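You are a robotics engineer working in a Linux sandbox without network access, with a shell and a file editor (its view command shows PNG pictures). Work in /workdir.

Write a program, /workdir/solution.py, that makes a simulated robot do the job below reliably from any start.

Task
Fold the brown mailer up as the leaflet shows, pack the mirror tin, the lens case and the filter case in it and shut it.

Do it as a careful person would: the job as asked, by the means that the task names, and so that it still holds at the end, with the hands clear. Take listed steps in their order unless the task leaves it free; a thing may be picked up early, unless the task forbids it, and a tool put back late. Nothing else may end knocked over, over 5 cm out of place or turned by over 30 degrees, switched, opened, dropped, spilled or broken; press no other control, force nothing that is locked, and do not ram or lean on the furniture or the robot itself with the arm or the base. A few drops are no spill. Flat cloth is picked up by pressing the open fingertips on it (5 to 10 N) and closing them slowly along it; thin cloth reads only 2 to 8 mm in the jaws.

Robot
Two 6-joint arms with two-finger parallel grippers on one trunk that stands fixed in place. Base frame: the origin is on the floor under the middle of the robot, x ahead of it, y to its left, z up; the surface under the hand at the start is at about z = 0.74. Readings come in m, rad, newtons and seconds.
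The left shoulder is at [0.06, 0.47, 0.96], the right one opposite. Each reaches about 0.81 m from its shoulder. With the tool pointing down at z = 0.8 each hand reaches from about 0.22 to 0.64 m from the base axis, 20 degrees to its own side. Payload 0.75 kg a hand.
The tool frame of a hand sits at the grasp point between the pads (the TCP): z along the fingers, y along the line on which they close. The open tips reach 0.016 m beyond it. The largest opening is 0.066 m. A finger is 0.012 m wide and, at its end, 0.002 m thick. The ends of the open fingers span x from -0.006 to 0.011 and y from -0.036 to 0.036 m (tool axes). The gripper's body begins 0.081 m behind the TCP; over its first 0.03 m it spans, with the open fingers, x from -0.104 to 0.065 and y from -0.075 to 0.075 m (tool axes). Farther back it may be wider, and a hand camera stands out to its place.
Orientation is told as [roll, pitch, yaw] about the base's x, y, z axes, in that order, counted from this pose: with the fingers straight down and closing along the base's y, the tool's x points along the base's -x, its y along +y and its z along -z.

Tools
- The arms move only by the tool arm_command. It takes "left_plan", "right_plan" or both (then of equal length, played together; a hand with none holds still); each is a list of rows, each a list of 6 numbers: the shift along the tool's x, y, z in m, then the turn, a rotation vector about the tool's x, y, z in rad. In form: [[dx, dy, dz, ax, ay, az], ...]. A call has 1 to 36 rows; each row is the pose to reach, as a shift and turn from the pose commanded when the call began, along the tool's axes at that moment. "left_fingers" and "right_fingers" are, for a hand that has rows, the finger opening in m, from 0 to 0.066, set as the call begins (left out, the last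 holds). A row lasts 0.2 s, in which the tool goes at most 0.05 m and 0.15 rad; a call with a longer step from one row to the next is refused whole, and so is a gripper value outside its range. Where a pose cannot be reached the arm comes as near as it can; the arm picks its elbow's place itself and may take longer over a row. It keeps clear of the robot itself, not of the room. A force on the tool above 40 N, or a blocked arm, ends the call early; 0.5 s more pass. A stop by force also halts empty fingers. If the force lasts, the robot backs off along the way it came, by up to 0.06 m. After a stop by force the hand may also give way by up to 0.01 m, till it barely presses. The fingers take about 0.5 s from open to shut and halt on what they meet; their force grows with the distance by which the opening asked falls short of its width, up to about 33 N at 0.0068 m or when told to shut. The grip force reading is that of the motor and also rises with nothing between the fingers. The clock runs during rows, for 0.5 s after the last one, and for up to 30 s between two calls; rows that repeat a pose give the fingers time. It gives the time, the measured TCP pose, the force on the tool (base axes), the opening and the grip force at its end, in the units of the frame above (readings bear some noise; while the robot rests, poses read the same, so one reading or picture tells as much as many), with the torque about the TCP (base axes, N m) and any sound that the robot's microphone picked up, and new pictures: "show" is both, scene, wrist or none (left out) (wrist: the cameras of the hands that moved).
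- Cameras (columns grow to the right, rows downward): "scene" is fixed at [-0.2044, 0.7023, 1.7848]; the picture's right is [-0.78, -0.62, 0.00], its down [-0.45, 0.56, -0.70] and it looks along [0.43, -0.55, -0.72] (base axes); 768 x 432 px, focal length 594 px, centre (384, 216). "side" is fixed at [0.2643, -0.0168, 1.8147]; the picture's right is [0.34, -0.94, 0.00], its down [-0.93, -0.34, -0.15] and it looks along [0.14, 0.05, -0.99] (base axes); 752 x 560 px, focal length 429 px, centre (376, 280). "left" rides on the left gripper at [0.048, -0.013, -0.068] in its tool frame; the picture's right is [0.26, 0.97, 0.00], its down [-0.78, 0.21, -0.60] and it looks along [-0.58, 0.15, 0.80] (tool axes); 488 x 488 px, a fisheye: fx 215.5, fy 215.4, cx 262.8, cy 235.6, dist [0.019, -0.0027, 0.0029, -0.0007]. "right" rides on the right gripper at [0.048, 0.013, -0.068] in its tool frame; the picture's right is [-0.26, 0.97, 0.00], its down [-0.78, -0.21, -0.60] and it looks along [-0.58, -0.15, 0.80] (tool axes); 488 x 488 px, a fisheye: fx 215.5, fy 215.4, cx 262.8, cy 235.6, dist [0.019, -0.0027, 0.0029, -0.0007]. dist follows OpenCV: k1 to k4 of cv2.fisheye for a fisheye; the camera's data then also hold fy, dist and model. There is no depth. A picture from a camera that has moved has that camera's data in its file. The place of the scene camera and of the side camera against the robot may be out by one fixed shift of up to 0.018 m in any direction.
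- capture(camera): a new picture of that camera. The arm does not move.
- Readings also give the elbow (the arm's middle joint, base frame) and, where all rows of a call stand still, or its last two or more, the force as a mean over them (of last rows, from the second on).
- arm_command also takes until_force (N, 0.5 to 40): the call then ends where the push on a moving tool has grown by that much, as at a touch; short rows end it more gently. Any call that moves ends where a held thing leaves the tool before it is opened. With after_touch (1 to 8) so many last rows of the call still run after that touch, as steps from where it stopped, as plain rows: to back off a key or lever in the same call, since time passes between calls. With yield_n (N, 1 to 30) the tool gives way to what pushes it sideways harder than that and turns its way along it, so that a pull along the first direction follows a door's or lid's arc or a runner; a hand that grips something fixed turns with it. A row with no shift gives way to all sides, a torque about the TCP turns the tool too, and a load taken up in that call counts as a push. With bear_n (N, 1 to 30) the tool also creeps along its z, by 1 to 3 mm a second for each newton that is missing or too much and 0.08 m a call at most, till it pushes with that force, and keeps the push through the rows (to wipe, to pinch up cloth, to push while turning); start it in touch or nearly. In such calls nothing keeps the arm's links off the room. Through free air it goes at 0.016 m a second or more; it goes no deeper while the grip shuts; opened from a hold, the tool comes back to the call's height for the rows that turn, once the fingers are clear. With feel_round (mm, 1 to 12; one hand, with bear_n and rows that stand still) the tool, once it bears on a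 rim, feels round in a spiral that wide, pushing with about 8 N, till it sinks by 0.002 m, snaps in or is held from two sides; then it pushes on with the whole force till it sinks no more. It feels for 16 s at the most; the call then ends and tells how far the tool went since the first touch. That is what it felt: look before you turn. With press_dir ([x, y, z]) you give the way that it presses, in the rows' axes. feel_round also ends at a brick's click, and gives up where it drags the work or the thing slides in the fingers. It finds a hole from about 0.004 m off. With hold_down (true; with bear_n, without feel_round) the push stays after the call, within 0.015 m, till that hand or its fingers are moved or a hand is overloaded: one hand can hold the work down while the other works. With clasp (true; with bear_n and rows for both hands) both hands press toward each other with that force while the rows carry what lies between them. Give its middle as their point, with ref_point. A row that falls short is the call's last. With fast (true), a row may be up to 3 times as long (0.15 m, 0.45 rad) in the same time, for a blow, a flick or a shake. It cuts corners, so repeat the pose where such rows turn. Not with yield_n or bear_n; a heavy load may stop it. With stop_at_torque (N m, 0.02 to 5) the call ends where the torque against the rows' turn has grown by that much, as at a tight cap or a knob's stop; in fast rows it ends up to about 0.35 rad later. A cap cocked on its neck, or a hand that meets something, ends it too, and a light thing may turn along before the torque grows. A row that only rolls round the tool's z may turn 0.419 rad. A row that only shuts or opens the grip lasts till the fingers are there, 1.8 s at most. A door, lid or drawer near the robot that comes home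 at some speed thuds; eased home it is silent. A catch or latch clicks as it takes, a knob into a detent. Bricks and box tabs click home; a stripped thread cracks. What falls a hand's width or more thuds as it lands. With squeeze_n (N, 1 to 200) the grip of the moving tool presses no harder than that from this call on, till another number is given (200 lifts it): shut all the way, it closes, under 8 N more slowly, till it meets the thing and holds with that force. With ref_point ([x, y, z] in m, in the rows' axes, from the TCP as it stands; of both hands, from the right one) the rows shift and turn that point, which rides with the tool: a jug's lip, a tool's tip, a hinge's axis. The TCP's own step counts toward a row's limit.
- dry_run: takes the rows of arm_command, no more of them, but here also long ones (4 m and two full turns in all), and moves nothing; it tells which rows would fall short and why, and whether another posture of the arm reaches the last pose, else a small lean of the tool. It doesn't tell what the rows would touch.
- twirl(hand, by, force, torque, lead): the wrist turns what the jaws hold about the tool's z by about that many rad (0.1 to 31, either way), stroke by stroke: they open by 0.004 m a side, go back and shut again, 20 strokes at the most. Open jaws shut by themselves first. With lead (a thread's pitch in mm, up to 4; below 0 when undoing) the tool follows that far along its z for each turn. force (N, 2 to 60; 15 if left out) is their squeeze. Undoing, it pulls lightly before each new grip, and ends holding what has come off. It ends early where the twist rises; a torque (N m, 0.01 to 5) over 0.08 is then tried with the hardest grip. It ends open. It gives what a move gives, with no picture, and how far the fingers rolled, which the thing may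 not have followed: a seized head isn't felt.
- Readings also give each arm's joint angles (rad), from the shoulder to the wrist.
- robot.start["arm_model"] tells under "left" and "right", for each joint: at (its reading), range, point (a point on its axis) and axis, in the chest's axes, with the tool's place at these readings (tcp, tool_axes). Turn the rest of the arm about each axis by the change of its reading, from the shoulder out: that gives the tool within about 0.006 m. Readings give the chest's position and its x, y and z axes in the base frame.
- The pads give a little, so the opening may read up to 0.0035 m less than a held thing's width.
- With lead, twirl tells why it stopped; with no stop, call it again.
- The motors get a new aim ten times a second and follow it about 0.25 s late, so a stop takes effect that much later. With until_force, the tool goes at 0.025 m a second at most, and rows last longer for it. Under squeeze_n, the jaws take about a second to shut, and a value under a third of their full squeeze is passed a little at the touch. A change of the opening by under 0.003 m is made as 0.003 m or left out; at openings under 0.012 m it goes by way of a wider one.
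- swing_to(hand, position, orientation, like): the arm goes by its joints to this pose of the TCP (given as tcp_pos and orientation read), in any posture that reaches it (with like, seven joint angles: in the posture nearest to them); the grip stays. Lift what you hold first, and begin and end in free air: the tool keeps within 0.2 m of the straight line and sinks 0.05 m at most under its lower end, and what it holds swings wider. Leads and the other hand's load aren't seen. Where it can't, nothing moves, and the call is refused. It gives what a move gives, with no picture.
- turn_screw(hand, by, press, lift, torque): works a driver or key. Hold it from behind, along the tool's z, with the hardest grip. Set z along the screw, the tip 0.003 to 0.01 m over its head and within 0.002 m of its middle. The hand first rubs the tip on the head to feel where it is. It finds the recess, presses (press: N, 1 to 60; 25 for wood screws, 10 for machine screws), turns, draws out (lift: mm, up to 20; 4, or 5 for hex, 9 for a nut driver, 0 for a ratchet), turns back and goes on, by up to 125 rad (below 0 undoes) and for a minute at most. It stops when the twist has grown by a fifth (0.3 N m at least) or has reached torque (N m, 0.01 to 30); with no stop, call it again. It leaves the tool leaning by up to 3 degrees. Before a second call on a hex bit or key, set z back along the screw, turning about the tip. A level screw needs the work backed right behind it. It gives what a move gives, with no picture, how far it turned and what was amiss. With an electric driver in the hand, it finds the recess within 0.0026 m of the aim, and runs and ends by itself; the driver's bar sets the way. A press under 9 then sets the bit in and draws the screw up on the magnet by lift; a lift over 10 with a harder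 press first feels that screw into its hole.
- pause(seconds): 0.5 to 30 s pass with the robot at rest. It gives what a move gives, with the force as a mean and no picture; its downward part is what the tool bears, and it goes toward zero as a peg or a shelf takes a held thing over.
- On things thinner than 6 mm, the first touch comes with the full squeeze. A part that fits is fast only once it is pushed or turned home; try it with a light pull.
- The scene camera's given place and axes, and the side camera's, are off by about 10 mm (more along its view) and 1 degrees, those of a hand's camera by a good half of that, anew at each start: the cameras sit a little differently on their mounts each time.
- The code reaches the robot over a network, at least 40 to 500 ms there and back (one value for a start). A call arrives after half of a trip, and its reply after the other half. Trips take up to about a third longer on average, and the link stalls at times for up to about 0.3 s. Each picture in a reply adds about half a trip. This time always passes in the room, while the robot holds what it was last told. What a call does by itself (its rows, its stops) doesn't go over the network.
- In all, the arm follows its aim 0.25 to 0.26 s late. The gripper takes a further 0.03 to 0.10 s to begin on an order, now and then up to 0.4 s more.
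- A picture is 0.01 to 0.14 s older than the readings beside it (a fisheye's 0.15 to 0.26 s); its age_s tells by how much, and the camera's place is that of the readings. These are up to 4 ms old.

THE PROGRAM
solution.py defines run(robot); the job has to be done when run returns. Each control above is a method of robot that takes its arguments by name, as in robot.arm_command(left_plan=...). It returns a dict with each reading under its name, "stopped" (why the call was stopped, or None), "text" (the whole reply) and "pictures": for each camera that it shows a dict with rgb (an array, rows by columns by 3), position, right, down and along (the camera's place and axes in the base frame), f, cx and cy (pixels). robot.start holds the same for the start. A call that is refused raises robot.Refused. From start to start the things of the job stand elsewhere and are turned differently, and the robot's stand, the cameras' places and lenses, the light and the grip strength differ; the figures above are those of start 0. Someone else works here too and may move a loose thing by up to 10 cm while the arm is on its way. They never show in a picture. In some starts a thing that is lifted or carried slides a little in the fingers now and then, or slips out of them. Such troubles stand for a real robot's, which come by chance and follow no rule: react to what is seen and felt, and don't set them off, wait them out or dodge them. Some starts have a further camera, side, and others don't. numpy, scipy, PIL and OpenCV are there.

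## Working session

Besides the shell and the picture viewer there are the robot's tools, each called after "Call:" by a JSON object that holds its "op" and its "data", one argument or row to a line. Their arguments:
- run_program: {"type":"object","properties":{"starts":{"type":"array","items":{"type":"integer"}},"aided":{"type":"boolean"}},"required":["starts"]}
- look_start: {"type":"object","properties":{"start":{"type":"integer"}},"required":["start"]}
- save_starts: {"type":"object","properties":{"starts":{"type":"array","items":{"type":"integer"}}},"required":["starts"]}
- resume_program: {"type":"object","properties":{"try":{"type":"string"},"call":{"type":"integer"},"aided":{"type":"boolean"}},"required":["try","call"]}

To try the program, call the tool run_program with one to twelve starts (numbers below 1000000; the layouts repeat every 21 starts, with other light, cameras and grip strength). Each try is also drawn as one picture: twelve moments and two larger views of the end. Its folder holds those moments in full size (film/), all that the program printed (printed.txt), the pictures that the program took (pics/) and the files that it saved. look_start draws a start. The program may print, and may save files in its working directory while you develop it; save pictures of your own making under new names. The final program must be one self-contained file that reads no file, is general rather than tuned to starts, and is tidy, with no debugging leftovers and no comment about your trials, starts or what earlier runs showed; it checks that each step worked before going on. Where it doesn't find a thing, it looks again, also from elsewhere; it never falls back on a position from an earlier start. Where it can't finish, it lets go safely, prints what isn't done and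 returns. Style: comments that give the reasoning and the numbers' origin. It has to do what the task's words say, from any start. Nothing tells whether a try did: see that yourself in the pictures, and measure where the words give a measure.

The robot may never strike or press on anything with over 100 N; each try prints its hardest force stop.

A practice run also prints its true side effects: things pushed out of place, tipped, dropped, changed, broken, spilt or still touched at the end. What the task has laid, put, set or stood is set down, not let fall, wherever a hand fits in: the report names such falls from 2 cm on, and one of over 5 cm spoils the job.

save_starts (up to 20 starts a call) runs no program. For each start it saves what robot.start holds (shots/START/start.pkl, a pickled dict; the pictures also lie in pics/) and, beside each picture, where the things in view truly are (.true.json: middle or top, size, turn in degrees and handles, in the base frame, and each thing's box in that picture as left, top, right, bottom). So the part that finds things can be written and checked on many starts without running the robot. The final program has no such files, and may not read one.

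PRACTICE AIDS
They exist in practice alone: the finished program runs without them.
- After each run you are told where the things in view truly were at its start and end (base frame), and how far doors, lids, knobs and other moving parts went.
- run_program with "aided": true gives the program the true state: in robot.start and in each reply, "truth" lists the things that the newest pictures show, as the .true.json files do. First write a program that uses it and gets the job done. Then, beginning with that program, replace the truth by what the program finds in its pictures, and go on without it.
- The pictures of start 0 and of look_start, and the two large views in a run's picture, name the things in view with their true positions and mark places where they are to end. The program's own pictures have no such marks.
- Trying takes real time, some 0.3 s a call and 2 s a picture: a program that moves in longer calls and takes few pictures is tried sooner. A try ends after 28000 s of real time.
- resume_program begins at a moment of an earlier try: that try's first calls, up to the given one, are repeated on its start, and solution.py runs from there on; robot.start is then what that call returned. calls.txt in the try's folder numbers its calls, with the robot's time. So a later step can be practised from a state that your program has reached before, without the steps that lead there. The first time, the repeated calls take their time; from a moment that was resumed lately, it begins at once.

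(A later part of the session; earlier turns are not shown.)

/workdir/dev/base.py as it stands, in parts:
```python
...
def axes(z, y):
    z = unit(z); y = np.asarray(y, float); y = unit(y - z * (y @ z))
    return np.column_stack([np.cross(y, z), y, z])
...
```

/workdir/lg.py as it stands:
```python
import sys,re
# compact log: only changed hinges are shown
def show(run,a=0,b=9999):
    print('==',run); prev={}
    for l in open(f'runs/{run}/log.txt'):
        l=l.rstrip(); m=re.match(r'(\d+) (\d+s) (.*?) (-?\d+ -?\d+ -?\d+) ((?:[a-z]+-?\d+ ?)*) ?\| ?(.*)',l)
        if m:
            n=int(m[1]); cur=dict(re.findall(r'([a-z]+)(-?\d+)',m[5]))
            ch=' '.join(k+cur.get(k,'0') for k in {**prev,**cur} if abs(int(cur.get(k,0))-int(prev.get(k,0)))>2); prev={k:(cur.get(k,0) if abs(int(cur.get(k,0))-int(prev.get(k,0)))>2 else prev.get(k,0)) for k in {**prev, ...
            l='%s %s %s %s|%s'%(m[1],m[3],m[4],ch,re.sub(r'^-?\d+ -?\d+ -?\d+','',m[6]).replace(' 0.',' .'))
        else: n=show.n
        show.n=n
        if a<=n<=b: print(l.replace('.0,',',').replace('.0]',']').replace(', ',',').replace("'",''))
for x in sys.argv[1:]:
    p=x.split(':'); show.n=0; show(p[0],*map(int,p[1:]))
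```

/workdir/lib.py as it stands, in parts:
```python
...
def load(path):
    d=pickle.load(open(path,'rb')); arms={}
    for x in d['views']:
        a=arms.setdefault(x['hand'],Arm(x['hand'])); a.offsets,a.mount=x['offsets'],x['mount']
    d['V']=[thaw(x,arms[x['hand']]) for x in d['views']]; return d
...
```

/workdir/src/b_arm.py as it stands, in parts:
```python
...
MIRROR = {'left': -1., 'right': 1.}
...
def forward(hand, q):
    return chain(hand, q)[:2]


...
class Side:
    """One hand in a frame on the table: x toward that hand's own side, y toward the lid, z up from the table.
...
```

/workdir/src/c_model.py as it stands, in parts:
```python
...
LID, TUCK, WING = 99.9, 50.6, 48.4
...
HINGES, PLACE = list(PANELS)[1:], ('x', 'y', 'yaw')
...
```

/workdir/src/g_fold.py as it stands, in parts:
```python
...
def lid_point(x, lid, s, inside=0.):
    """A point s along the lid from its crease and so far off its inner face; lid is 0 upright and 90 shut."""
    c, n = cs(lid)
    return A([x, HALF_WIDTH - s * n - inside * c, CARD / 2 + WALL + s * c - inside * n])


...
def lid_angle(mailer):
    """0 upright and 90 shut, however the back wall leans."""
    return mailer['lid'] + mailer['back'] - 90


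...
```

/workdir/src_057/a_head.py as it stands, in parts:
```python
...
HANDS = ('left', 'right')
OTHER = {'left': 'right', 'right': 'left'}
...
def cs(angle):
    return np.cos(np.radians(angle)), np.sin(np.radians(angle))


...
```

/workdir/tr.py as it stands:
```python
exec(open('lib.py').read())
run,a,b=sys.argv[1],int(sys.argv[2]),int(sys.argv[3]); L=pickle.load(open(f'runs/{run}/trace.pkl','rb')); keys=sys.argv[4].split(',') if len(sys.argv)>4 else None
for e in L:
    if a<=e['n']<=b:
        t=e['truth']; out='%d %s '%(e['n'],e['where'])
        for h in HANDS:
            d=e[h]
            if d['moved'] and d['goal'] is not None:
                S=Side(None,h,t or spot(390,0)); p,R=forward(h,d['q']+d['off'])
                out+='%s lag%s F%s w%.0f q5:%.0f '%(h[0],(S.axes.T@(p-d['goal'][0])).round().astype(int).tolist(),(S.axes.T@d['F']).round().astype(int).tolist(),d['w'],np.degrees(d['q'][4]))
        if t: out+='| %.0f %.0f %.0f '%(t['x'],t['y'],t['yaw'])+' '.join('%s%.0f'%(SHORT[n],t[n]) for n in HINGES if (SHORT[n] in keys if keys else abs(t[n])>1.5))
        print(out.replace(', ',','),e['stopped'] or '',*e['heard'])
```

```bash
cd /workdir && cat > x7.py <<'E'
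exec(open('lib.py').read())
for run in sys.argv[1:]:
    L=pickle.load(open(f'runs/{run}/trace.pkl','rb')); S=[e for e in L if e['where'].startswith('shut_lid')]
    if not S: continue
    n0=S[0]['n']; f=[p for p in sorted(glob.glob(f'runs/{run}/look_*.pkl')) if int(p[-7:-4])<n0][-1]; d=pickle.load(open(f,'rb')); off={k:d['fit'][k]-d['truth'][k] for k in PLACE}
    print(run)
    for e in S[1:5]:
        h=[h for h in HANDS if e[h]['moved']][0]; x=e[h]; t=e['truth']; m=dict(t,**{k:t[k]+off[k] for k in PLACE}); F=Side(None,h,m); p,R=forward(h,x['q']+x['off'])
        tip=lambda o:F.axes.T@(p+R@[3.6,o*MIRROR[h],16]-F.origin)
        lid=lid_angle(t); B=tip(x['w']/2); Aa=tip(-x['w']/2); c,n=cs(lid+t['tuck']); v=B-lid_point(0,lid,LID); r=-v[1]*n+v[2]*c; g=v[1]*-c+v[2]*-n
        c,n=cs(lid); u=Aa-lid_point(0,lid,0); s=-u[1]*n+u[2]*c; g2=-u[1]*c-u[2]*n
        print('  ',e['n'],'lid %.0f tuck %.0f | front r %.0f gap %.0f | rear s %.0f gap %.0f | tilt %.0f w %.0f'%(lid,t['tuck'],r,-g,s,-g2,np.degrees(np.arctan2((Aa-B)[2],(Aa-B)[1])),x['w']),'box %.0f %.0f %.0f'%tuple(t[k]-d['truth'][k] for k in PLACE),'lag',(F.axes.T@(p-x['goal'][0])).round().tolist())
E
python3 x7.py 058_start9 058_start10 058_start14 058_start12 058_start13 058_start16 057_start2 057_start7
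```

```text
058_start9
   473 lid 49 tuck 92 | front r 25 gap 3 | rear s 61 gap 10 | tilt -0 w 54 box 0 0 0 lag [0.0, -0.0, 0.0]
   474 lid 50 tuck 110 | front r 26 gap 2 | rear s 60 gap 4 | tilt 1 w 44 box 1 0 0 lag [-2.0, -5.0, 1.0]
   475 lid 70 tuck 107 | front r 27 gap 2 | rear s 62 gap 3 | tilt 21 w 44 box 1 0 0 lag [-2.0, -6.0, -0.0]
   476 lid 68 tuck 104 | front r 28 gap 14 | rear s 56 gap 2 | tilt 10 w 60 box 1 0 0 lag [-1.0, 1.0, 0.0]
058_start10
   524 lid 50 tuck 91 | front r 25 gap 2 | rear s 60 gap 10 | tilt -0 w 54 box 0 0 0 lag [1.0, 0.0, -2.0]
   525 lid 51 tuck 109 | front r 25 gap 2 | rear s 61 gap 3 | tilt 1 w 42 box 3 -1 -1 lag [-1.0, -4.0, 1.0]
   526 lid 71 tuck 108 | front r 25 gap 0 | rear s 60 gap 4 | tilt 22 w 42 box 3 -1 -1 lag [-1.0, -2.0, -1.0]
   527 lid 69 tuck 104 | front r 26 gap 14 | rear s 56 gap 3 | tilt 11 w 60 box 3 -1 -1 lag [0.0, 2.0, -0.0]
058_start14
   661 lid 51 tuck 95 | front r 23 gap 5 | rear s 59 gap 11 | tilt -1 w 55 box 0 0 0 lag [1.0, -0.0, -2.0]
   662 lid 55 tuck 108 | front r 22 gap 3 | rear s 61 gap 3 | tilt 0 w 44 box 5 -1 -3 lag [-1.0, -5.0, -3.0]
   663 lid 74 tuck 102 | front r 24 gap 3 | rear s 64 gap 2 | tilt 21 w 43 box 5 -1 -3 lag [-1.0, -6.0, -5.0]
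   664 lid 71 tuck 102 | front r 24 gap 16 | rear s 58 gap 2 | tilt 10 w 60 box 5 -1 -3 lag [1.0, 1.0, -1.0]
058_start12
   550 lid 52 tuck 91 | front r 22 gap 5 | rear s 62 gap 12 | tilt -0 w 54 box 0 0 0 lag [-1.0, -2.0, -1.0]
   551 lid 55 tuck 105 | front r 20 gap 3 | rear s 62 gap 5 | tilt 1 w 44 box 4 -2 -2 lag [-2.0, -7.0, -1.0]
   552 lid 72 tuck 88 | front r 21 gap 4 | rear s 71 gap 7 | tilt 22 w 44 box 12 -6 -6 lag [-5.0, -5.0, 4.0]
   553 lid 72 tuck 62 | front r 32 gap 6 | rear s 67 gap 3 | tilt 10 w 60 box 12 -6 -6 lag [-1.0, -1.0, 0.0]
058_start13
   512 lid 53 tuck 87 | front r 18 gap 4 | rear s 61 gap 15 | tilt -0 w 55 box 0 0 0 lag [0.0, -1.0, 0.0]
   513 lid 56 tuck 91 | front r 20 gap 3 | rear s 67 gap 5 | tilt 0 w 44 box 11 -7 -5 lag [-3.0, -5.0, 0.0]
   514 lid 74 tuck 86 | front r 22 gap 3 | rear s 70 gap 4 | tilt 21 w 43 box 11 -7 -5 lag [-3.0, -5.0, -1.0]
   515 lid 72 tuck 62 | front r 32 gap 4 | rear s 66 gap 2 | tilt 10 w 61 box 11 -7 -5 lag [-0.0, -0.0, -0.0]
058_start16
   535 lid 54 tuck 91 | front r 20 gap 4 | rear s 60 gap 11 | tilt -1 w 54 box 0 0 0 lag [-0.0, -2.0, -3.0]
   536 lid 57 tuck 91 | front r 21 gap 2 | rear s 65 gap 3 | tilt 0 w 44 box 11 -6 -5 lag [-2.0, -5.0, -3.0]
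   537 lid 73 tuck 88 | front r 22 gap 3 | rear s 69 gap 5 | tilt 21 w 44 box 11 -6 -5 lag [-3.0, -4.0, 1.0]
   538 lid 73 tuck 60 | front r 32 gap 4 | rear s 66 gap 2 | tilt 10 w 60 box 11 -6 -5 lag [-1.0, -2.0, -2.0]
057_start2
   480 lid 48 tuck 91 | front r 26 gap 3 | rear s 62 gap 9 | tilt -0 w 54 box 0 0 1 lag [-1.0, -1.0, 0.0]
   481 lid 51 tuck 112 | front r 28 gap 3 | rear s 57 gap 2 | tilt 1 w 46 box 0 0 1 lag [-2.0, -5.0, -3.0]
   482 lid 53 tuck 111 | front r 29 gap 3 | rear s 60 gap 2 | tilt 6 w 44 box 0 0 1 lag [-2.0, 7.0, 20.0]
   483 lid 55 tuck 112 | front r 45 gap -30 | rear s 56 gap -30 | tilt 0 w 0 box 0 0 1 lag [-3.0, -1.0, 0.0]
057_start7
   578 lid 46 tuck 88 | front r 28 gap 3 | rear s 65 gap 9 | tilt 0 w 54 box 0 0 0 lag [1.0, -1.0, 3.0]
   579 lid 48 tuck 108 | front r 28 gap 3 | rear s 61 gap 2 | tilt 1 w 44 box 0 0 0 lag [-1.0, -5.0, 2.0]
   580 lid 68 tuck 109 | front r 27 gap 2 | rear s 61 gap 4 | tilt 22 w 44 box 0 0 0 lag [-2.0, -4.0, 3.0]
   581 lid 66 tuck 104 | front r 30 gap 11 | rear s 54 gap 3 | tilt 11 w 60 box 0 0 0 lag [-0.0, 3.0, 2.0]
```

```bash
cd /workdir && python3 tr.py 058_start8 226 241 b,l,f,lfe,lbe | cut -c1-150; python3 tr.py 058_start17 183 190 b,l,rbe | cut -c1-150;  python3 tr.py 058_start17 205 212 b,l,lbe | cut -c1-150; python3 lg.py 058_start9 058_start10 058_start13 058_start14 058_start16 058_start12:0:441| grep -vE '^  (lens|filt|mirr|inside)|survey|park|drag|crease_wing|lift_back|fold_back|crease_front|lift_front|fold_front|put_in|fold_wing|fold_tuck' | awk -F'|' '{print $1}' | cut -c1-110 | grep -vE "^(5[2-9]|6)[0-9]+ carry|TROUBLE [56].. a pose"
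```

```text
226 swing_flap:1090 l lag[1,2,-1] F[-2,3,-4] w54 q5:34 | 396 -1 -87 f82 b74 l10 lfe-21 lbe-1 
227 swing_flap:1091 l lag[0,2,9] F[21,-13,23] w51 q5:32 | 400 -4 -88 f76 b74 l10 lfe-26 lbe-1 
228 swing_flap:1092 l lag[-1,0,2] F[4,-1,2] w54 q5:33 | 402 -5 -88 f82 b74 l10 lfe114 lbe-1 
229 swing_flap:1094 l lag[-2,0,1] F[4,-2,2] w35 q5:34 | 402 -5 -88 f78 b74 l10 lfe123 lbe-1 
230 swing_flap:1094 l lag[-1,0,1] F[4,-3,2] w28 q5:32 | 402 -5 -88 f78 b74 l10 lfe145 lbe-1 
231 swing_flap:1094 l lag[-2,0,1] F[5,-2,3] w20 q5:32 | 402 -5 -88 f78 b74 l10 lfe161 lbe-1 
232 swing_flap:1095 l lag[-2,4,2] F[-6,5,3] w7 q5:32 | 401 -4 -88 f83 b74 l10 lfe172 lbe-1 
233 swing_flap:1097 l lag[-2,0,0] F[-3,3,-3] w54 q5:37 | 401 -4 -88 f81 b74 l10 lfe95 lbe-1 
234 swing_flap:1090 l lag[-1,-2,4] F[1,-4,2] w54 q5:66 | 401 -4 -88 f81 b74 l10 lfe95 lbe-1 
235 swing_flap:1091 l lag[-1,1,2] F[2,-5,2] w54 q5:62 | 401 -4 -88 f81 b74 l10 lfe95 lbe-1 
236 swing_flap:1092 l lag[-1,0,-2] F[0,4,-3] w54 q5:53 | 401 -4 -88 f81 b79 l10 lfe95 lbe102 
237 swing_flap:1094 l lag[1,2,-2] F[-1,4,0] w49 q5:52 | 401 -4 -88 f81 b78 l10 lfe95 lbe94 
238 swing_flap:1094 l lag[6,5,-1] F[10,-5,3] w49 q5:52 | 404 -6 -90 f81 b79 l10 lfe95 lbe98 
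239 swing_flap:1094 l lag[5,5,-1] F[9,-7,4] w48 q5:52 | 405 -7 -91 f81 b79 l8 lfe95 lbe105 
240 swing_flap:1095 l lag[2,2,-2] F[3,1,0] w48 q5:50 | 406 -7 -92 f81 b81 l-1 lfe95 lbe106 
241 swing_flap:1097 l lag[-1,1,-3] F[-2,4,-3] w54 q5:61 | 406 -7 -91 f81 b79 l-1 lfe95 lbe59 
183 swing_flap:1090 r lag[1,-1,3] F[1,-5,2] w54 q5:72 | 399 3 -85 b76 l10 rbe-1 
184 swing_flap:1091 r lag[1,1,3] F[2,-6,2] w54 q5:67 | 399 3 -85 b76 l10 rbe2 
185 swing_flap:1092 r lag[-1,0,0] F[-1,6,-3] w54 q5:59 | 399 3 -85 b74 l10 rbe45 
186 swing_flap:1094 r lag[5,8,0] F[0,9,-7] w35 q5:58 | 397 2 -86 b78 l10 rbe45 
187 swing_flap:1094 r lag[6,8,2] F[4,-1,2] w27 q5:57 | 396 1 -87 b79 l7 rbe38 
188 swing_flap:1094 r lag[4,7,3] F[4,-2,2] w20 q5:57 | 395 1 -87 b79 l6 rbe34 
189 swing_flap:1095 r lag[4,8,3] F[-1,10,0] w4 q5:55 | 394 0 -88 b81 l1 rbe13 
190 swing_flap:1097 r lag[0,1,-2] F[-1,4,-4] w54 q5:66 | 394 0 -88 b79 l1 rbe30 
205 swing_flap:1090 l lag[-1,0,1] F[1,-6,1] w54 q5:67 | 399 -2 -90 b78 l8 lbe-1 
206 swing_flap:1091 l lag[1,0,-1] F[3,-4,2] w54 q5:63 | 399 -2 -90 b78 l8 lbe2 
207 swing_flap:1092 l lag[-1,1,0] F[4,-4,2] w54 q5:56 | 399 -2 -90 b78 l8 lbe102 
208 swing_flap:1094 l lag[3,9,-2] F[-1,9,-5] w36 q5:55 | 398 -1 -90 b79 l8 lbe107 
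209 swing_flap:1094 l lag[6,8,-1] F[6,-1,3] w29 q5:55 | 397 -1 -89 b80 l6 lbe124 
210 swing_flap:1094 l lag[6,9,-1] F[6,-3,1] w18 q5:54 | 397 -1 -88 b80 l6 lbe148 
211 swing_flap:1095 l lag[4,9,0] F[-1,9,-5] w6 q5:53 | 396 0 -88 b82 l-2 lbe172 
212 swing_flap:1097 l lag[-1,0,-2] F[-2,5,-4] w54 q5:63 | 396 0 -88 b75 l-2 lbe93 
== 058_start9
164 fold_ears r 403 3 -89 l11 f83 rfe94 rbe94
186 fold_ears l 404 4 -88 rw11 b79 lfe96 lbe94
200 lean_lid r 406 4 -87 rw-16 l-3 lbe89
215 crease_side r 407 5 -86 l0 f89 rt7 ri6
230 lift_side r 407 5 -86 rt10 ro42
256 roll_side r 408 6 -85 b82 rfe90 rbe90 rt73 ri106 ro90
263 seat_side r 408 7 -85 rt84 ri95
278 crease_side l 408 6 -85 b88 lt7
293 crease_side l 409 5 -85 lt10 li3
308 lift_side l 410 4 -85 lo40
334 roll_side l 405 1 -84 lfe90 lt80 li99 lo90
341 seat_side l 404 2 -84 lt94 li85
368 carry r 397 -6 -90 
375 push_to_end r 397 -7 -90 
401 push_to_end l 398 -5 -89 
482 shut_lid l 398 -3 -91 b91 l92 t88
== 058_start10
181 fold_ears r 407 -1 -87 l12 f82 rfe94 rbe94
203 fold_ears l 407 -1 -86 rw12 lfe95 lbe94
217 lean_lid r 407 -2 -85 rw-6 l-13 lbe89
232 crease_side r 406 -2 -85 f90 rt7 ri8
247 lift_side r 407 1 -84 l0 ro41
273 roll_side r 407 -4 -84 b81 rfe89 rbe87 rt43 ri65 ro52
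280 seat_side r 407 -4 -84 b84 rbe94
  STOP 289 roll_side:1249 stopped in row 4 (right hand): the force on the tool passed its limit at 40 N (the r
  TROUBLE 289 a hand met too much force [roll_side,go,move]
300 roll_side r 410 2 -84 b81 rfe94 rt71 ri7
310 carry r 401 -2 -90 
334 roll_side r 405 -3 -90 b88 rfe90 rbe90 rt91 ri89 ro90
341 seat_side r 405 -3 -90 rt94 ri85
356 crease_side l 404 -3 -90 lt7 li8
371 lift_side l 404 -5 -90 lo40
395 roll_side l 407 -3 -90 lfe90 lt86 li94 lo90
402 seat_side l 407 -3 -90 lt94 li85
426 push_to_end r 408 -3 -89 
452 push_to_end l 409 -2 -88 
533 shut_lid l 409 -2 -91 b91 l92 t88
== 058_start13
192 fold_ears r 396 2 -86 l11 f84 rfe94 rbe94
214 fold_ears l 398 2 -85 rw12 lfe94 lbe94
228 lean_lid r 410 -5 -79 rw-6 b83 l-4 lfe78 lbe84
253 crease_side r 396 2 -88 b80 f90 rt3 ri14
268 lift_side r 400 3 -88 ro40
294 roll_side r 402 4 -86 rfe90 rbe90 lbe89 rt74 ri105 ro90
301 seat_side r 402 4 -86 b83 rt85 ri94
316 crease_side l 405 3 -87 b88 lt10 li6
331 lift_side l 407 3 -87 lfe89 lt14 lo39
355 roll_side l 407 5 -87 lt80 li100 lo90
362 seat_side l 407 5 -87 lt95 li85
386 push_to_end r 409 2 -88 
412 push_to_end l 409 3 -89 
508 carry l 393 3 -90 
521 shut_lid l 398 8 -98 l49 t48
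== 058_start14
  STOP 211 swing_flap:1094 stopped in row 2 (right hand): the held thing left the tool; the commanded pose is 
222 fold_ears r 406 7 -92 l9 f82 rfe94 rbe95
244 fold_ears l 408 7 -93 rw12 lfe96 lbe94
258 lean_lid r 429 -5 -77 rw0 b82 lfe76 lbe76
277 lean_lid r 427 -3 -67 f89 lfe70
301 lean_lid l 396 11 -91 l-16 rfe90 rbe87 lw-14
316 crease_side r 400 12 -90 l0 rt8 ri3
331 lift_side r 403 12 -90 b79 rt11 ro40
357 roll_side r 409 11 -90 lbe89 rt39 ri68 ro52
  STOP 373 roll_side:1251 stopped in row 3 (right hand): the held thing left the tool; the commanded pose is n
388 roll_side r 411 4 -88 b82 rt54 ri57
398 carry r 388 9 -89 
424 roll_side r 391 0 -85 rt66 ri46
450 roll_side r 392 1 -83 rt80 ri99 ro90
460 carry r 387 9 -89 b88
467 seat_side r 387 9 -89 rt95 ri85
482 crease_side l 388 7 -89 lt9 li8
497 lift_side l 388 7 -89 lfe88 lt16 lo34
523 roll_side l 390 7 -91 lt79 li100 lo90
530 seat_side l 390 8 -91 lt94 li85
554 push_to_end r 393 9 -89 
563 push_to_end r 394 9 -88 
589 push_to_end l 395 10 -87 
670 shut_lid l 407 5 -94 b91 l92 t88
== 058_start16
205 fold_ears r 400 0 -85 l7 f83 rfe96 rbe95
227 fold_ears l 401 -1 -84 lfe96 lbe95
251 lean_lid r 404 -7 -81 rw-8 b82 l-6 lfe81 lbe82
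276 crease_side r 394 -3 -89 b78 f90 rt7 ri7
291 lift_side r 397 -1 -89 ro40
317 roll_side r 399 -2 -87 b82 lfe78 rfe90 rbe90 lbe88 rt74 ri105 ro90
324 seat_side r 399 -3 -87 rt88 ri92
339 crease_side l 401 -3 -88 b88 lt11 li5
354 lift_side l 404 -5 -88 lfe88 lt17 lo37
378 roll_side l 406 -4 -89 lt81 li99 lo90
385 seat_side l 406 -4 -89 lt94 li85
409 push_to_end r 406 -4 -89 
435 push_to_end l 406 -4 -89 
544 shut_lid l 399 3 -99 l50 rt95 ri84 t47
== 058_start12
202 fold_ears r 401 -1 -88 l10 f83 rfe94 rbe94
  STOP 219 swing_flap:1095 stopped in row 5 (left hand): the held thing left the tool; the commanded pose is n
229 fold_ears l 410 -5 -92 rw13 lfe94 lbe34
243 fold_ears l 409 -4 -91 lbe95
257 lean_lid r 448 -18 -65 b85 f88 lfe75 lbe76
286 lean_lid r 411 -13 -76 rw0 l0 f91
311 crease_side r 391 0 -89 b80 rt8 ri6
326 lift_side r 396 2 -88 ro40
350 roll_side r 401 -1 -88 b88 rfe89 rbe89 lbe89 rt86 ri94 ro90
357 seat_side r 401 -1 -88 rt94 ri85
372 crease_side l 403 -2 -88 lt9 li3
387 lift_side l 405 -3 -89 lfe89 lt16 li6 lo38
411 roll_side l 403 -1 -89 lt90 li89 lo90
418 seat_side l 403 -2 -89 lt94 li85
```

```bash
cd /workdir && python3 tr.py 058_start14 336 353 b,ro,rt,ri,rbe | cut -c1-150;  python3 tr.py 058_start10 255 292 b,ro,rt,ri | cut -c1-150 | grep -v look; python3 tr.py 058_start12 334 346 b,ro,rt,ri | cut -c1-150;  python3 tr.py 058_start10 208 222 b,l,rw | cut -c1-150
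```

```text
336 roll_side:1241 r lag[0,0,0] F[0,2,2] w40 q5:45 | 405 12 -88 b86 rbe89 ro40 rt11 ri5 
337 roll_side:1242 r lag[0,1,1] F[2,-4,3] w40 q5:41 | 406 12 -87 b86 rbe89 ro39 rt11 ri5 
338 roll_side:1244 r lag[1,0,0] F[6,-2,0] w40 q5:28 | 406 12 -87 b86 rbe90 ro90 rt16 ri6 
339 roll_side:1245 r lag[1,1,4] F[4,-2,7] w40 q5:41 | 406 12 -87 b86 rbe90 ro90 rt69 ri55 
340 roll_side:1249 r lag[-2,-1,2] F[4,-4,3] w36 q5:42 | 406 12 -87 b86 rbe90 ro90 rt68 ri68 
341 roll_side:1249 r lag[-2,1,2] F[-1,0,3] w33 q5:40 | 406 12 -87 b86 rbe90 ro90 rt70 ri82 
342 roll_side:1249 r lag[-2,-1,2] F[-3,0,4] w33 q5:39 | 406 12 -87 b86 rbe90 ro90 rt71 ri86 
343 roll_side:1250 r lag[0,2,4] F[-4,3,-2] w9 q5:38 | 406 12 -87 b86 rbe90 ro90 rt69 ri111 
344 holding_ear:1171 l lag[1,3,2] F[7,-4,5] w2 q5:40 | 407 12 -87 b86 rbe90 ro90 rt68 ri112 
345 holding_ear:1172 l lag[0,0,0] F[-1,1,2] w30 q5:40 | 408 11 -87 b86 rbe90 ro90 rt68 ri112 
346 holding_ear:1173 l lag[-2,1,1] F[-4,3,-1] w30 q5:34 | 409 11 -89 b85 rbe90 ro90 rt68 ri112 
347 roll_side:1251 r lag[0,1,3] F[6,-3,5] w20 q5:39 | 409 10 -89 b83 rbe89 ro89 rt62 ri105 
348 click_home:1266 r lag[1,-1,-2] F[-2,1,-3] w20 q5:43 | 406 5 -89 b82 rbe89 ro89 rt62 ri105 
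349 click_home:1267 r lag[0,-1,-1] F[-5,3,1] w8 q5:42 | 409 10 -90 b82 rbe90 ro90 rt65 ri115 
350 click_home:1269 r lag[4,-2,-7] F[5,-3,1] w8 q5:52 | 408 4 -90 b82 rbe90 ro90 rt65 ri115 
351 click_home:1269 r lag[3,-1,-4] F[6,-3,3] w9 q5:61 | 409 4 -90 b82 rbe90 ro90 rt66 ri114 
352 click_home:1269 r lag[0,2,5] F[9,-3,11] w10 q5:68 | 410 7 -89 b82 rbe90 ro90 rt66 ri114 
353 click_home:1273 r lag[3,-2,-5] F[-3,1,1] w66 q5:68 | 407 -3 -89 b81 rbe88 ro85 rt46 ri88 
255 roll_side:1245 r lag[1,2,3] F[1,-1,5] w40 q5:37 | 407 2 -84 b80 ro90 rt77 ri52 
256 roll_side:1249 r lag[-3,0,3] F[1,-1,3] w36 q5:37 | 407 2 -84 b80 ro88 rt79 ri58 
257 roll_side:1249 r lag[-1,1,2] F[-2,0,3] w34 q5:36 | 407 2 -84 b80 ro88 rt78 ri75 
258 roll_side:1249 r lag[-1,1,3] F[-1,1,3] w34 q5:35 | 407 2 -84 b80 ro89 rt76 ri83 
259 roll_side:1250 r lag[0,2,3] F[-3,2,0] w9 q5:33 | 407 2 -83 b80 ro90 rt70 ri110 
260 holding_ear:1171 l lag[0,5,4] F[6,1,7] w2 q5:39 | 407 2 -83 b80 ro90 rt70 ri110 
261 holding_ear:1172 l lag[-1,-1,-1] F[-1,1,1] w30 q5:39 | 407 2 -83 b80 ro90 rt70 ri110 
262 holding_ear:1173 l lag[-2,0,-1] F[-4,3,-1] w30 q5:31 | 407 2 -84 b81 ro90 rt70 ri110 
263 roll_side:1251 r lag[0,1,2] F[5,-4,2] w20 q5:34 | 407 -1 -83 b81 ro89 rt66 ri102 
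264 click_home:1266 r lag[-1,0,1] F[0,-2,-4] w20 q5:39 | 405 -3 -83 b81 ro89 rt66 ri102 
265 click_home:1267 r lag[1,0,-1] F[-5,4,0] w9 q5:37 | 409 -1 -85 b81 ro90 rt69 ri111 
266 click_home:1269 r lag[3,-3,-6] F[4,-3,1] w9 q5:48 | 407 -5 -85 b81 ro90 rt70 ri110 
267 click_home:1269 r lag[3,-1,-5] F[5,-1,3] w9 q5:55 | 409 -5 -85 b81 ro90 rt70 ri110 
268 click_home:1269 r lag[0,2,2] F[8,-3,9] w10 q5:63 | 410 -3 -84 b81 ro90 rt72 ri108 
269 click_home:1273 r lag[2,-1,-4] F[-1,2,1] w66 q5:63 | 407 -11 -83 b81 ro85 rt51 ri83 
270 click_home:1274 r lag[0,0,0] F[-4,4,-2] w66 q5:38 | 407 -4 -84 b81 ro52 rt43 ri65 
274 pressing_side:1284 r lag[0,0,0] F[0,0,1] w0 q5:62 | 407 -4 -84 b81 ro52 rt43 ri65 
275 pressing_side:1285 r lag[-2,1,0] F[0,-1,18] w0 q5:57 | 407 -4 -84 b83 ro65 rt46 ri71 
276 seat_side:1293 | 407 -4 -84 b84 ro67 rt46 ri71 
277 pressing_side:1287 r lag[0,-1,0] F[-1,3,-3] w0 q5:65 | 407 -4 -84 b84 ro52 rt43 ri65 
281 holding_ear:1166 l lag[2,-2,-1] F[4,-2,1] w30 q5:48 | 407 -4 -84 b84 ro52 rt43 ri65 
282 holding_ear:1167 l lag[0,0,0] F[4,-2,2] w30 q5:42 | 407 -4 -84 b83 ro52 rt43 ri65 
283 holding_ear:1168 l lag[-1,1,0] F[-5,2,0] w2 q5:41 | 408 -4 -84 b83 ro52 rt43 ri65 
284 holding_ear:1169 l lag[-1,6,5] F[-5,5,21] w2 q5:39 | 409 -3 -84 b82 ro52 rt43 ri65 
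285 roll_side:1241 r lag[-1,0,1] F[1,1,2] w40 q5:44 | 409 -3 -84 b82 ro52 rt43 ri65 
286 roll_side:1242 r lag[1,5,13] F[13,-13,20] w42 q5:41 | 410 -2 -83 b81 ro55 rt118 ri-9 
287 roll_side:1244 r lag[-1,7,18] F[16,-15,23] w38 q5:20 | 411 -1 -82 b81 ro92 rt98 ri-16 
288 roll_side:1245 r lag[-1,7,19] F[11,-12,23] w38 q5:34 | 411 -1 -82 b81 ro92 rt98 ri-16 
289 roll_side:1249 r lag[15,4,26] F[2,-1,6] w35 q5:36 | 413 0 -82 b81 ro91 rt94 ri-8 stopped in row 4 (right hand): the force on the tool passed its l
290 back_off:302 r lag[1,1,0] F[2,-1,2] w66 q5:36 | 413 2 -82 b81 ro91 rt85 ri8 
291 back_off:303 r lag[0,1,0] F[-4,2,-1] w66 q5:40 | 410 2 -84 b81 ro91 rt71 ri7 
292 back_off:302 l lag[-1,0,0] F[-1,1,0] w66 q5:39 | 410 2 -84 b81 ro91 rt71 ri7 
334 roll_side:1245 r lag[0,0,2] F[4,-4,7] w39 q5:41 | 398 3 -87 b85 ro90 rt94 ri31 
335 roll_side:1249 r lag[-3,-1,2] F[4,-4,3] w36 q5:42 | 398 3 -87 b85 ro89 rt95 ri40 
336 roll_side:1249 r lag[-2,1,3] F[-3,1,4] w33 q5:40 | 398 3 -87 b85 ro89 rt95 ri55 
337 roll_side:1249 r lag[-2,0,2] F[-2,0,3] w33 q5:39 | 398 3 -87 b85 ro89 rt95 ri63 
338 roll_side:1250 r lag[-2,1,2] F[-2,1,0] w14 q5:38 | 398 2 -86 b85 ro90 rt72 ri102 
339 holding_ear:1171 l lag[0,3,2] F[5,-4,7] w2 q5:38 | 398 2 -86 b85 ro90 rt71 ri109 
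340 holding_ear:1172 l lag[1,0,-3] F[-1,2,1] w30 q5:37 | 400 2 -87 b85 ro90 rt72 ri109 
341 holding_ear:1173 l lag[-3,1,1] F[-4,3,-1] w30 q5:30 | 400 2 -87 b84 ro90 rt72 ri109 
342 roll_side:1251 r lag[0,0,1] F[5,-3,4] w19 q5:39 | 400 1 -87 b83 ro90 rt75 ri104 
343 click_home:1266 r lag[1,-1,-2] F[-1,-1,-3] w20 q5:43 | 399 1 -87 b83 ro90 rt76 ri103 
344 click_home:1267 r lag[0,0,-2] F[-5,4,0] w9 q5:42 | 401 1 -87 b83 ro90 rt76 ri104 
345 click_home:1269 r lag[2,-1,-2] F[6,-4,7] w10 q5:53 | 401 -1 -88 b86 ro90 rt86 ri94  heard: click
346 click_home:1273 r lag[1,-1,-2] F[0,0,-3] w66 q5:53 | 401 -1 -88 b88 ro90 rt86 ri94 
208 lean_lid:1190 r lag[0,0,0] F[0,1,2] w66 q5:66 | 409 0 -85 b77 l11 rw12 
209 lean_lid:1191 r lag[-2,1,1] F[3,-4,2] w66 q5:58 | 409 0 -85 b77 l11 rw12 
210 lean_lid:1192 r lag[-2,-3,1] F[0,-7,2] w66 q5:79 | 410 0 -85 b76 l-13 rw-28 
211 lean_lid:1193 r lag[-1,0,0] F[-2,4,-4] w66 q5:67 | 409 0 -85 b76 l-13 rw-6 
212 holding_ear:1171 l lag[0,5,5] F[6,-1,7] w2 q5:38 | 407 -2 -85 b76 l-13 rw-6 
213 holding_ear:1172 l lag[0,-1,-2] F[-1,1,2] w30 q5:38 | 407 -2 -85 b76 l-13 rw-6 
214 holding_ear:1173 l lag[-3,1,-1] F[-4,2,-2] w30 q5:30 | 407 -2 -85 b76 l-13 rw-6 
215 look:1481 l lag[0,1,1] F[-1,1,2] w66 q5:44 r lag[0,0,-1] F[-1,5,-2] w66 q5:43 | 407 -2 -85 b76 l-13 rw-6 
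218 holding_front:1140 l lag[1,0,0] F[3,-2,1] w30 q5:24 | 407 -2 -85 b76 l-13 rw-6 
219 holding_front:1141 l lag[0,0,-1] F[3,-2,2] w30 q5:23 | 407 -2 -85 b76 l-13 rw-6 
220 holding_front:1142 l lag[-1,-1,-1] F[3,-3,1] w2 q5:23 | 406 -2 -85 b76 l-13 rw-6 
221 holding_front:1143 l lag[1,-1,-1] F[-7,4,9] w2 q5:23 | 405 0 -85 b76 l-13 rw-6 
222 crease_by_edge:963 r lag[0,1,1] F[2,-4,1] w66 q5:52 | 405 1 -85 b76 l-13 rw-6 
```

```bash
cd /workdir && cat > x8.py <<'E'
exec(open('lib.py').read())
for run in sorted(glob.glob('runs/05[78]_start*')):
    L=pickle.load(open(f'{run}/trace.pkl','rb'))
    for i,e in enumerate(L):
        if e['where'].startswith('holding_ear') and np.linalg.norm(max((e[h]['push'] for h in HANDS),key=np.linalg.norm))>5 and L[i+1]['where'].startswith('roll') :
            h=[h for h in HANDS if e[h]['moved']][0]; t=e['truth']; t0=L[i-2]['truth']; x=e[h]; S=Side(None,h,t); p,R=forward(h,x['q']+x['off'])
            j=i+1
            while j<len(L) and not L[j]['where'].startswith('look'): j+=1
            o=OTHER[h]; tops=[round(k['truth'][o+' top']) for k in L[i+5:j] if k['where'].startswith(('roll','click'))]
            print(run[5:],e['n'],h[0],'b%.0f>%.0f f%.0f>%.0f l%.0f fe%.0f w%.0f'%(t0['back'],t['back'],t0['front'],t['front'],t['lid'],t[h+' front ear'],x['w']),(S.axes.T@(p-x['goal'][0])).round().tolist(),'Fz%.0f'%x['F'][2],tops[3:],'click' if any(k['heard'] for k in L[i:j]) else '')
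E
python3 x8.py
```

```text
057_start1 299 l b78>84 f90>90 l-3 fe96 w2 [1.0, 3.0, 3.0] Fz21 [73, 72, 72, 72, 74, 75, 76, 76, 75, 74, 74] 
057_start1 337 l b82>85 f90>91 l-2 fe96 w2 [-0.0, 4.0, 5.0] Fz20 [] 
057_start2 247 l b79>85 f89>90 l-2 fe94 w2 [0.0, 4.0, 4.0] Fz17 [71, 75, 76, 76, 80, 80, 80] click
057_start2 300 r b88>89 f90>90 l-1 fe90 w8 [2.0, 2.0, 1.0] Fz5 [72, 74, 75, 73, 72, 77, 80, 80, 80] click
057_start4 276 l b78>82 f89>90 l-3 fe96 w2 [0.0, 6.0, 4.0] Fz17 [70, 68, 68, 70, 71, 72, 73, 73, 74, 74, 74] 
057_start4 304 l b82>83 f86>87 l-2 fe97 w2 [-0.0, 5.0, 4.0] Fz20 [] 
057_start4 370 r b89>89 f89>89 l-2 fe90 w8 [-0.0, 3.0, 2.0] Fz14 [72, 73, 74, 74, 72, 77, 78, 78, 80, 80, 80] click
057_start5 239 l b78>83 f88>89 l-2 fe96 w2 [0.0, 5.0, 3.0] Fz15 [72, 72, 72, 71, 73, 74, 77, 80, 79, 79] click
057_start5 295 r b89>89 f90>90 l-1 fe90 w8 [1.0, 2.0, -0.0] Fz18 [72, 75, 75, 75, 71, 76, 80, 80, 80] click
057_start6 242 l b79>84 f89>90 l-2 fe92 w2 [-1.0, 5.0, 2.0] Fz15 [70, 71, 71, 71, 73, 74, 75, 75, 76, 76, 76] 
057_start6 270 l b82>91 f84>84 l-1 fe91 w2 [0.0, 1.0, -1.0] Fz15 [] 
057_start6 288 l b90>91 f84>84 l-1 fe91 w2 [0.0, 0.0, -0.0] Fz15 [] 
057_start6 306 l b91>91 f84>84 l-1 fe91 w2 [-1.0, 1.0, 1.0] Fz17 [] 
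057_start6 324 l b91>91 f84>84 l-1 fe91 w2 [1.0, -0.0, -0.0] Fz4 [] 
057_start7 272 l b79>83 f89>91 l-5 fe80 w2 [2.0, 6.0, 4.0] Fz20 [71, 72, 73, 72, 80, 79, 79] click
057_start7 325 r b88>88 f89>89 l-5 fe90 w8 [1.0, 3.0, 0.0] Fz10 [72, 74, 75, 70, 72, 75, 76, 76, 78, 78, 78] 
058_start10 251 l b75>81 f89>90 l-2 fe95 w2 [-0.0, 6.0, 4.0] Fz16 [70, 66, 66, 69, 70, 70, 72, 51, 43] 
058_start10 284 l b83>82 f88>89 l-1 fe95 w2 [-1.0, 6.0, 5.0] Fz21 [] 
058_start10 314 l b80>82 f90>91 l-1 fe94 w2 [-0.0, 7.0, 5.0] Fz21 [70, 78, 80, 81, 91, 91, 91] click
058_start10 375 r b89>89 f90>90 l-1 fe90 w8 [-0.0, 3.0, 1.0] Fz19 [72, 77, 77, 77, 86, 86, 86] click
058_start12 330 l b79>85 f89>91 l1 fe73 w2 [1.0, 4.0, 2.0] Fz18 [72, 75, 76, 76, 86, 86, 86] click
058_start12 391 r b89>89 f89>89 l1 fe89 w8 [2.0, 0.0, -1.0] Fz7 [71, 76, 76, 81, 91, 90, 90] click
058_start13 272 l b79>84 f89>90 l-4 fe76 w2 [0.0, 3.0, 3.0] Fz17 [71, 71, 71, 71, 72, 73, 74, 74, 74] 
058_start13 335 r b88>88 f89>89 l-4 fe90 w8 [-1.0, 2.0, 2.0] Fz15 [71, 70, 70, 69, 80, 80, 80] click
058_start14 335 l b79>86 f90>91 l-1 fe68 w2 [3.0, 3.0, 3.0] Fz14 [69, 62, 62, 65, 65, 66, 66, 46, 39] 
058_start14 361 l b81>85 f89>90 l-1 fe68 w2 [3.0, 4.0, 3.0] Fz12 [47, 77, 77, 70, 72, 70, 70, 70, 65, 54] 
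058_start14 402 l b81>87 f90>91 l-0 fe69 w2 [2.0, 4.0, 2.0] Fz19 [96, 95, 86, 82, 82, 78, 70, 74, 66] 
058_start14 428 l b82>86 f90>91 l-0 fe70 w2 [2.0, 3.0, 2.0] Fz20 [70, 75, 75, 71, 71, 73, 74, 77, 80] 
058_start14 501 r b89>89 f89>89 l-1 fe90 w8 [0.0, 2.0, -0.0] Fz11 [71, 74, 75, 74, 71, 76, 79, 79, 79] 
058_start16 295 l b77>84 f89>90 l-5 fe80 w2 [3.0, 3.0, 2.0] Fz22 [71, 71, 72, 71, 72, 73, 74, 74, 74] 
058_start16 358 r b88>88 f90>90 l-5 fe90 w8 [0.0, 2.0, 0.0] Fz16 [74, 70, 70, 70, 81, 81, 81] click
058_start17 264 l b63>92 f89>89 l-2 fe92 w2 [1.0, 1.0, -1.0] Fz14 [6, 6, 6, 6, 6, 6, 6, 6, 6] 
058_start17 320 l b63>93 f89>89 l-2 fe91 w2 [0.0, 0.0, -2.0] Fz14 [5, 5, 5, 5, 5, 5, 5, 5, 5] 
058_start17 376 l b63>91 f89>89 l-2 fe90 w2 [1.0, -0.0, -1.0] Fz13 [5, 5, 5, 5, 5, 5, 5, 5, 5] 
058_start17 432 l b63>90 f90>90 l-2 fe90 w2 [2.0, 1.0, -2.0] Fz12 [5, 5, 5, 5, 5, 5, 5, 5, 5] 
058_start17 488 l b64>92 f89>89 l-2 fe90 w2 [0.0, 0.0, -2.0] Fz13 [6, 6, 6, 6, 6, 6, 6, 6, 6] 
058_start8 326 l b78>78 f89>93 l-2 fe92 w0 [5.0, 1.0, -6.0] Fz10 [61, 53, 52, 59, 60, 61, 61, 41, 34] 
058_start9 234 l b79>82 f89>90 l-2 fe96 w2 [0.0, 5.0, 4.0] Fz18 [71, 69, 69, 71, 72, 73, 74, 73, 73] 
058_start9 312 r b89>89 f90>90 l-2 fe89 w8 [0.0, 1.0, 2.0] Fz6 [70, 75, 75, 74, 71, 77, 80, 80, 80] click
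```

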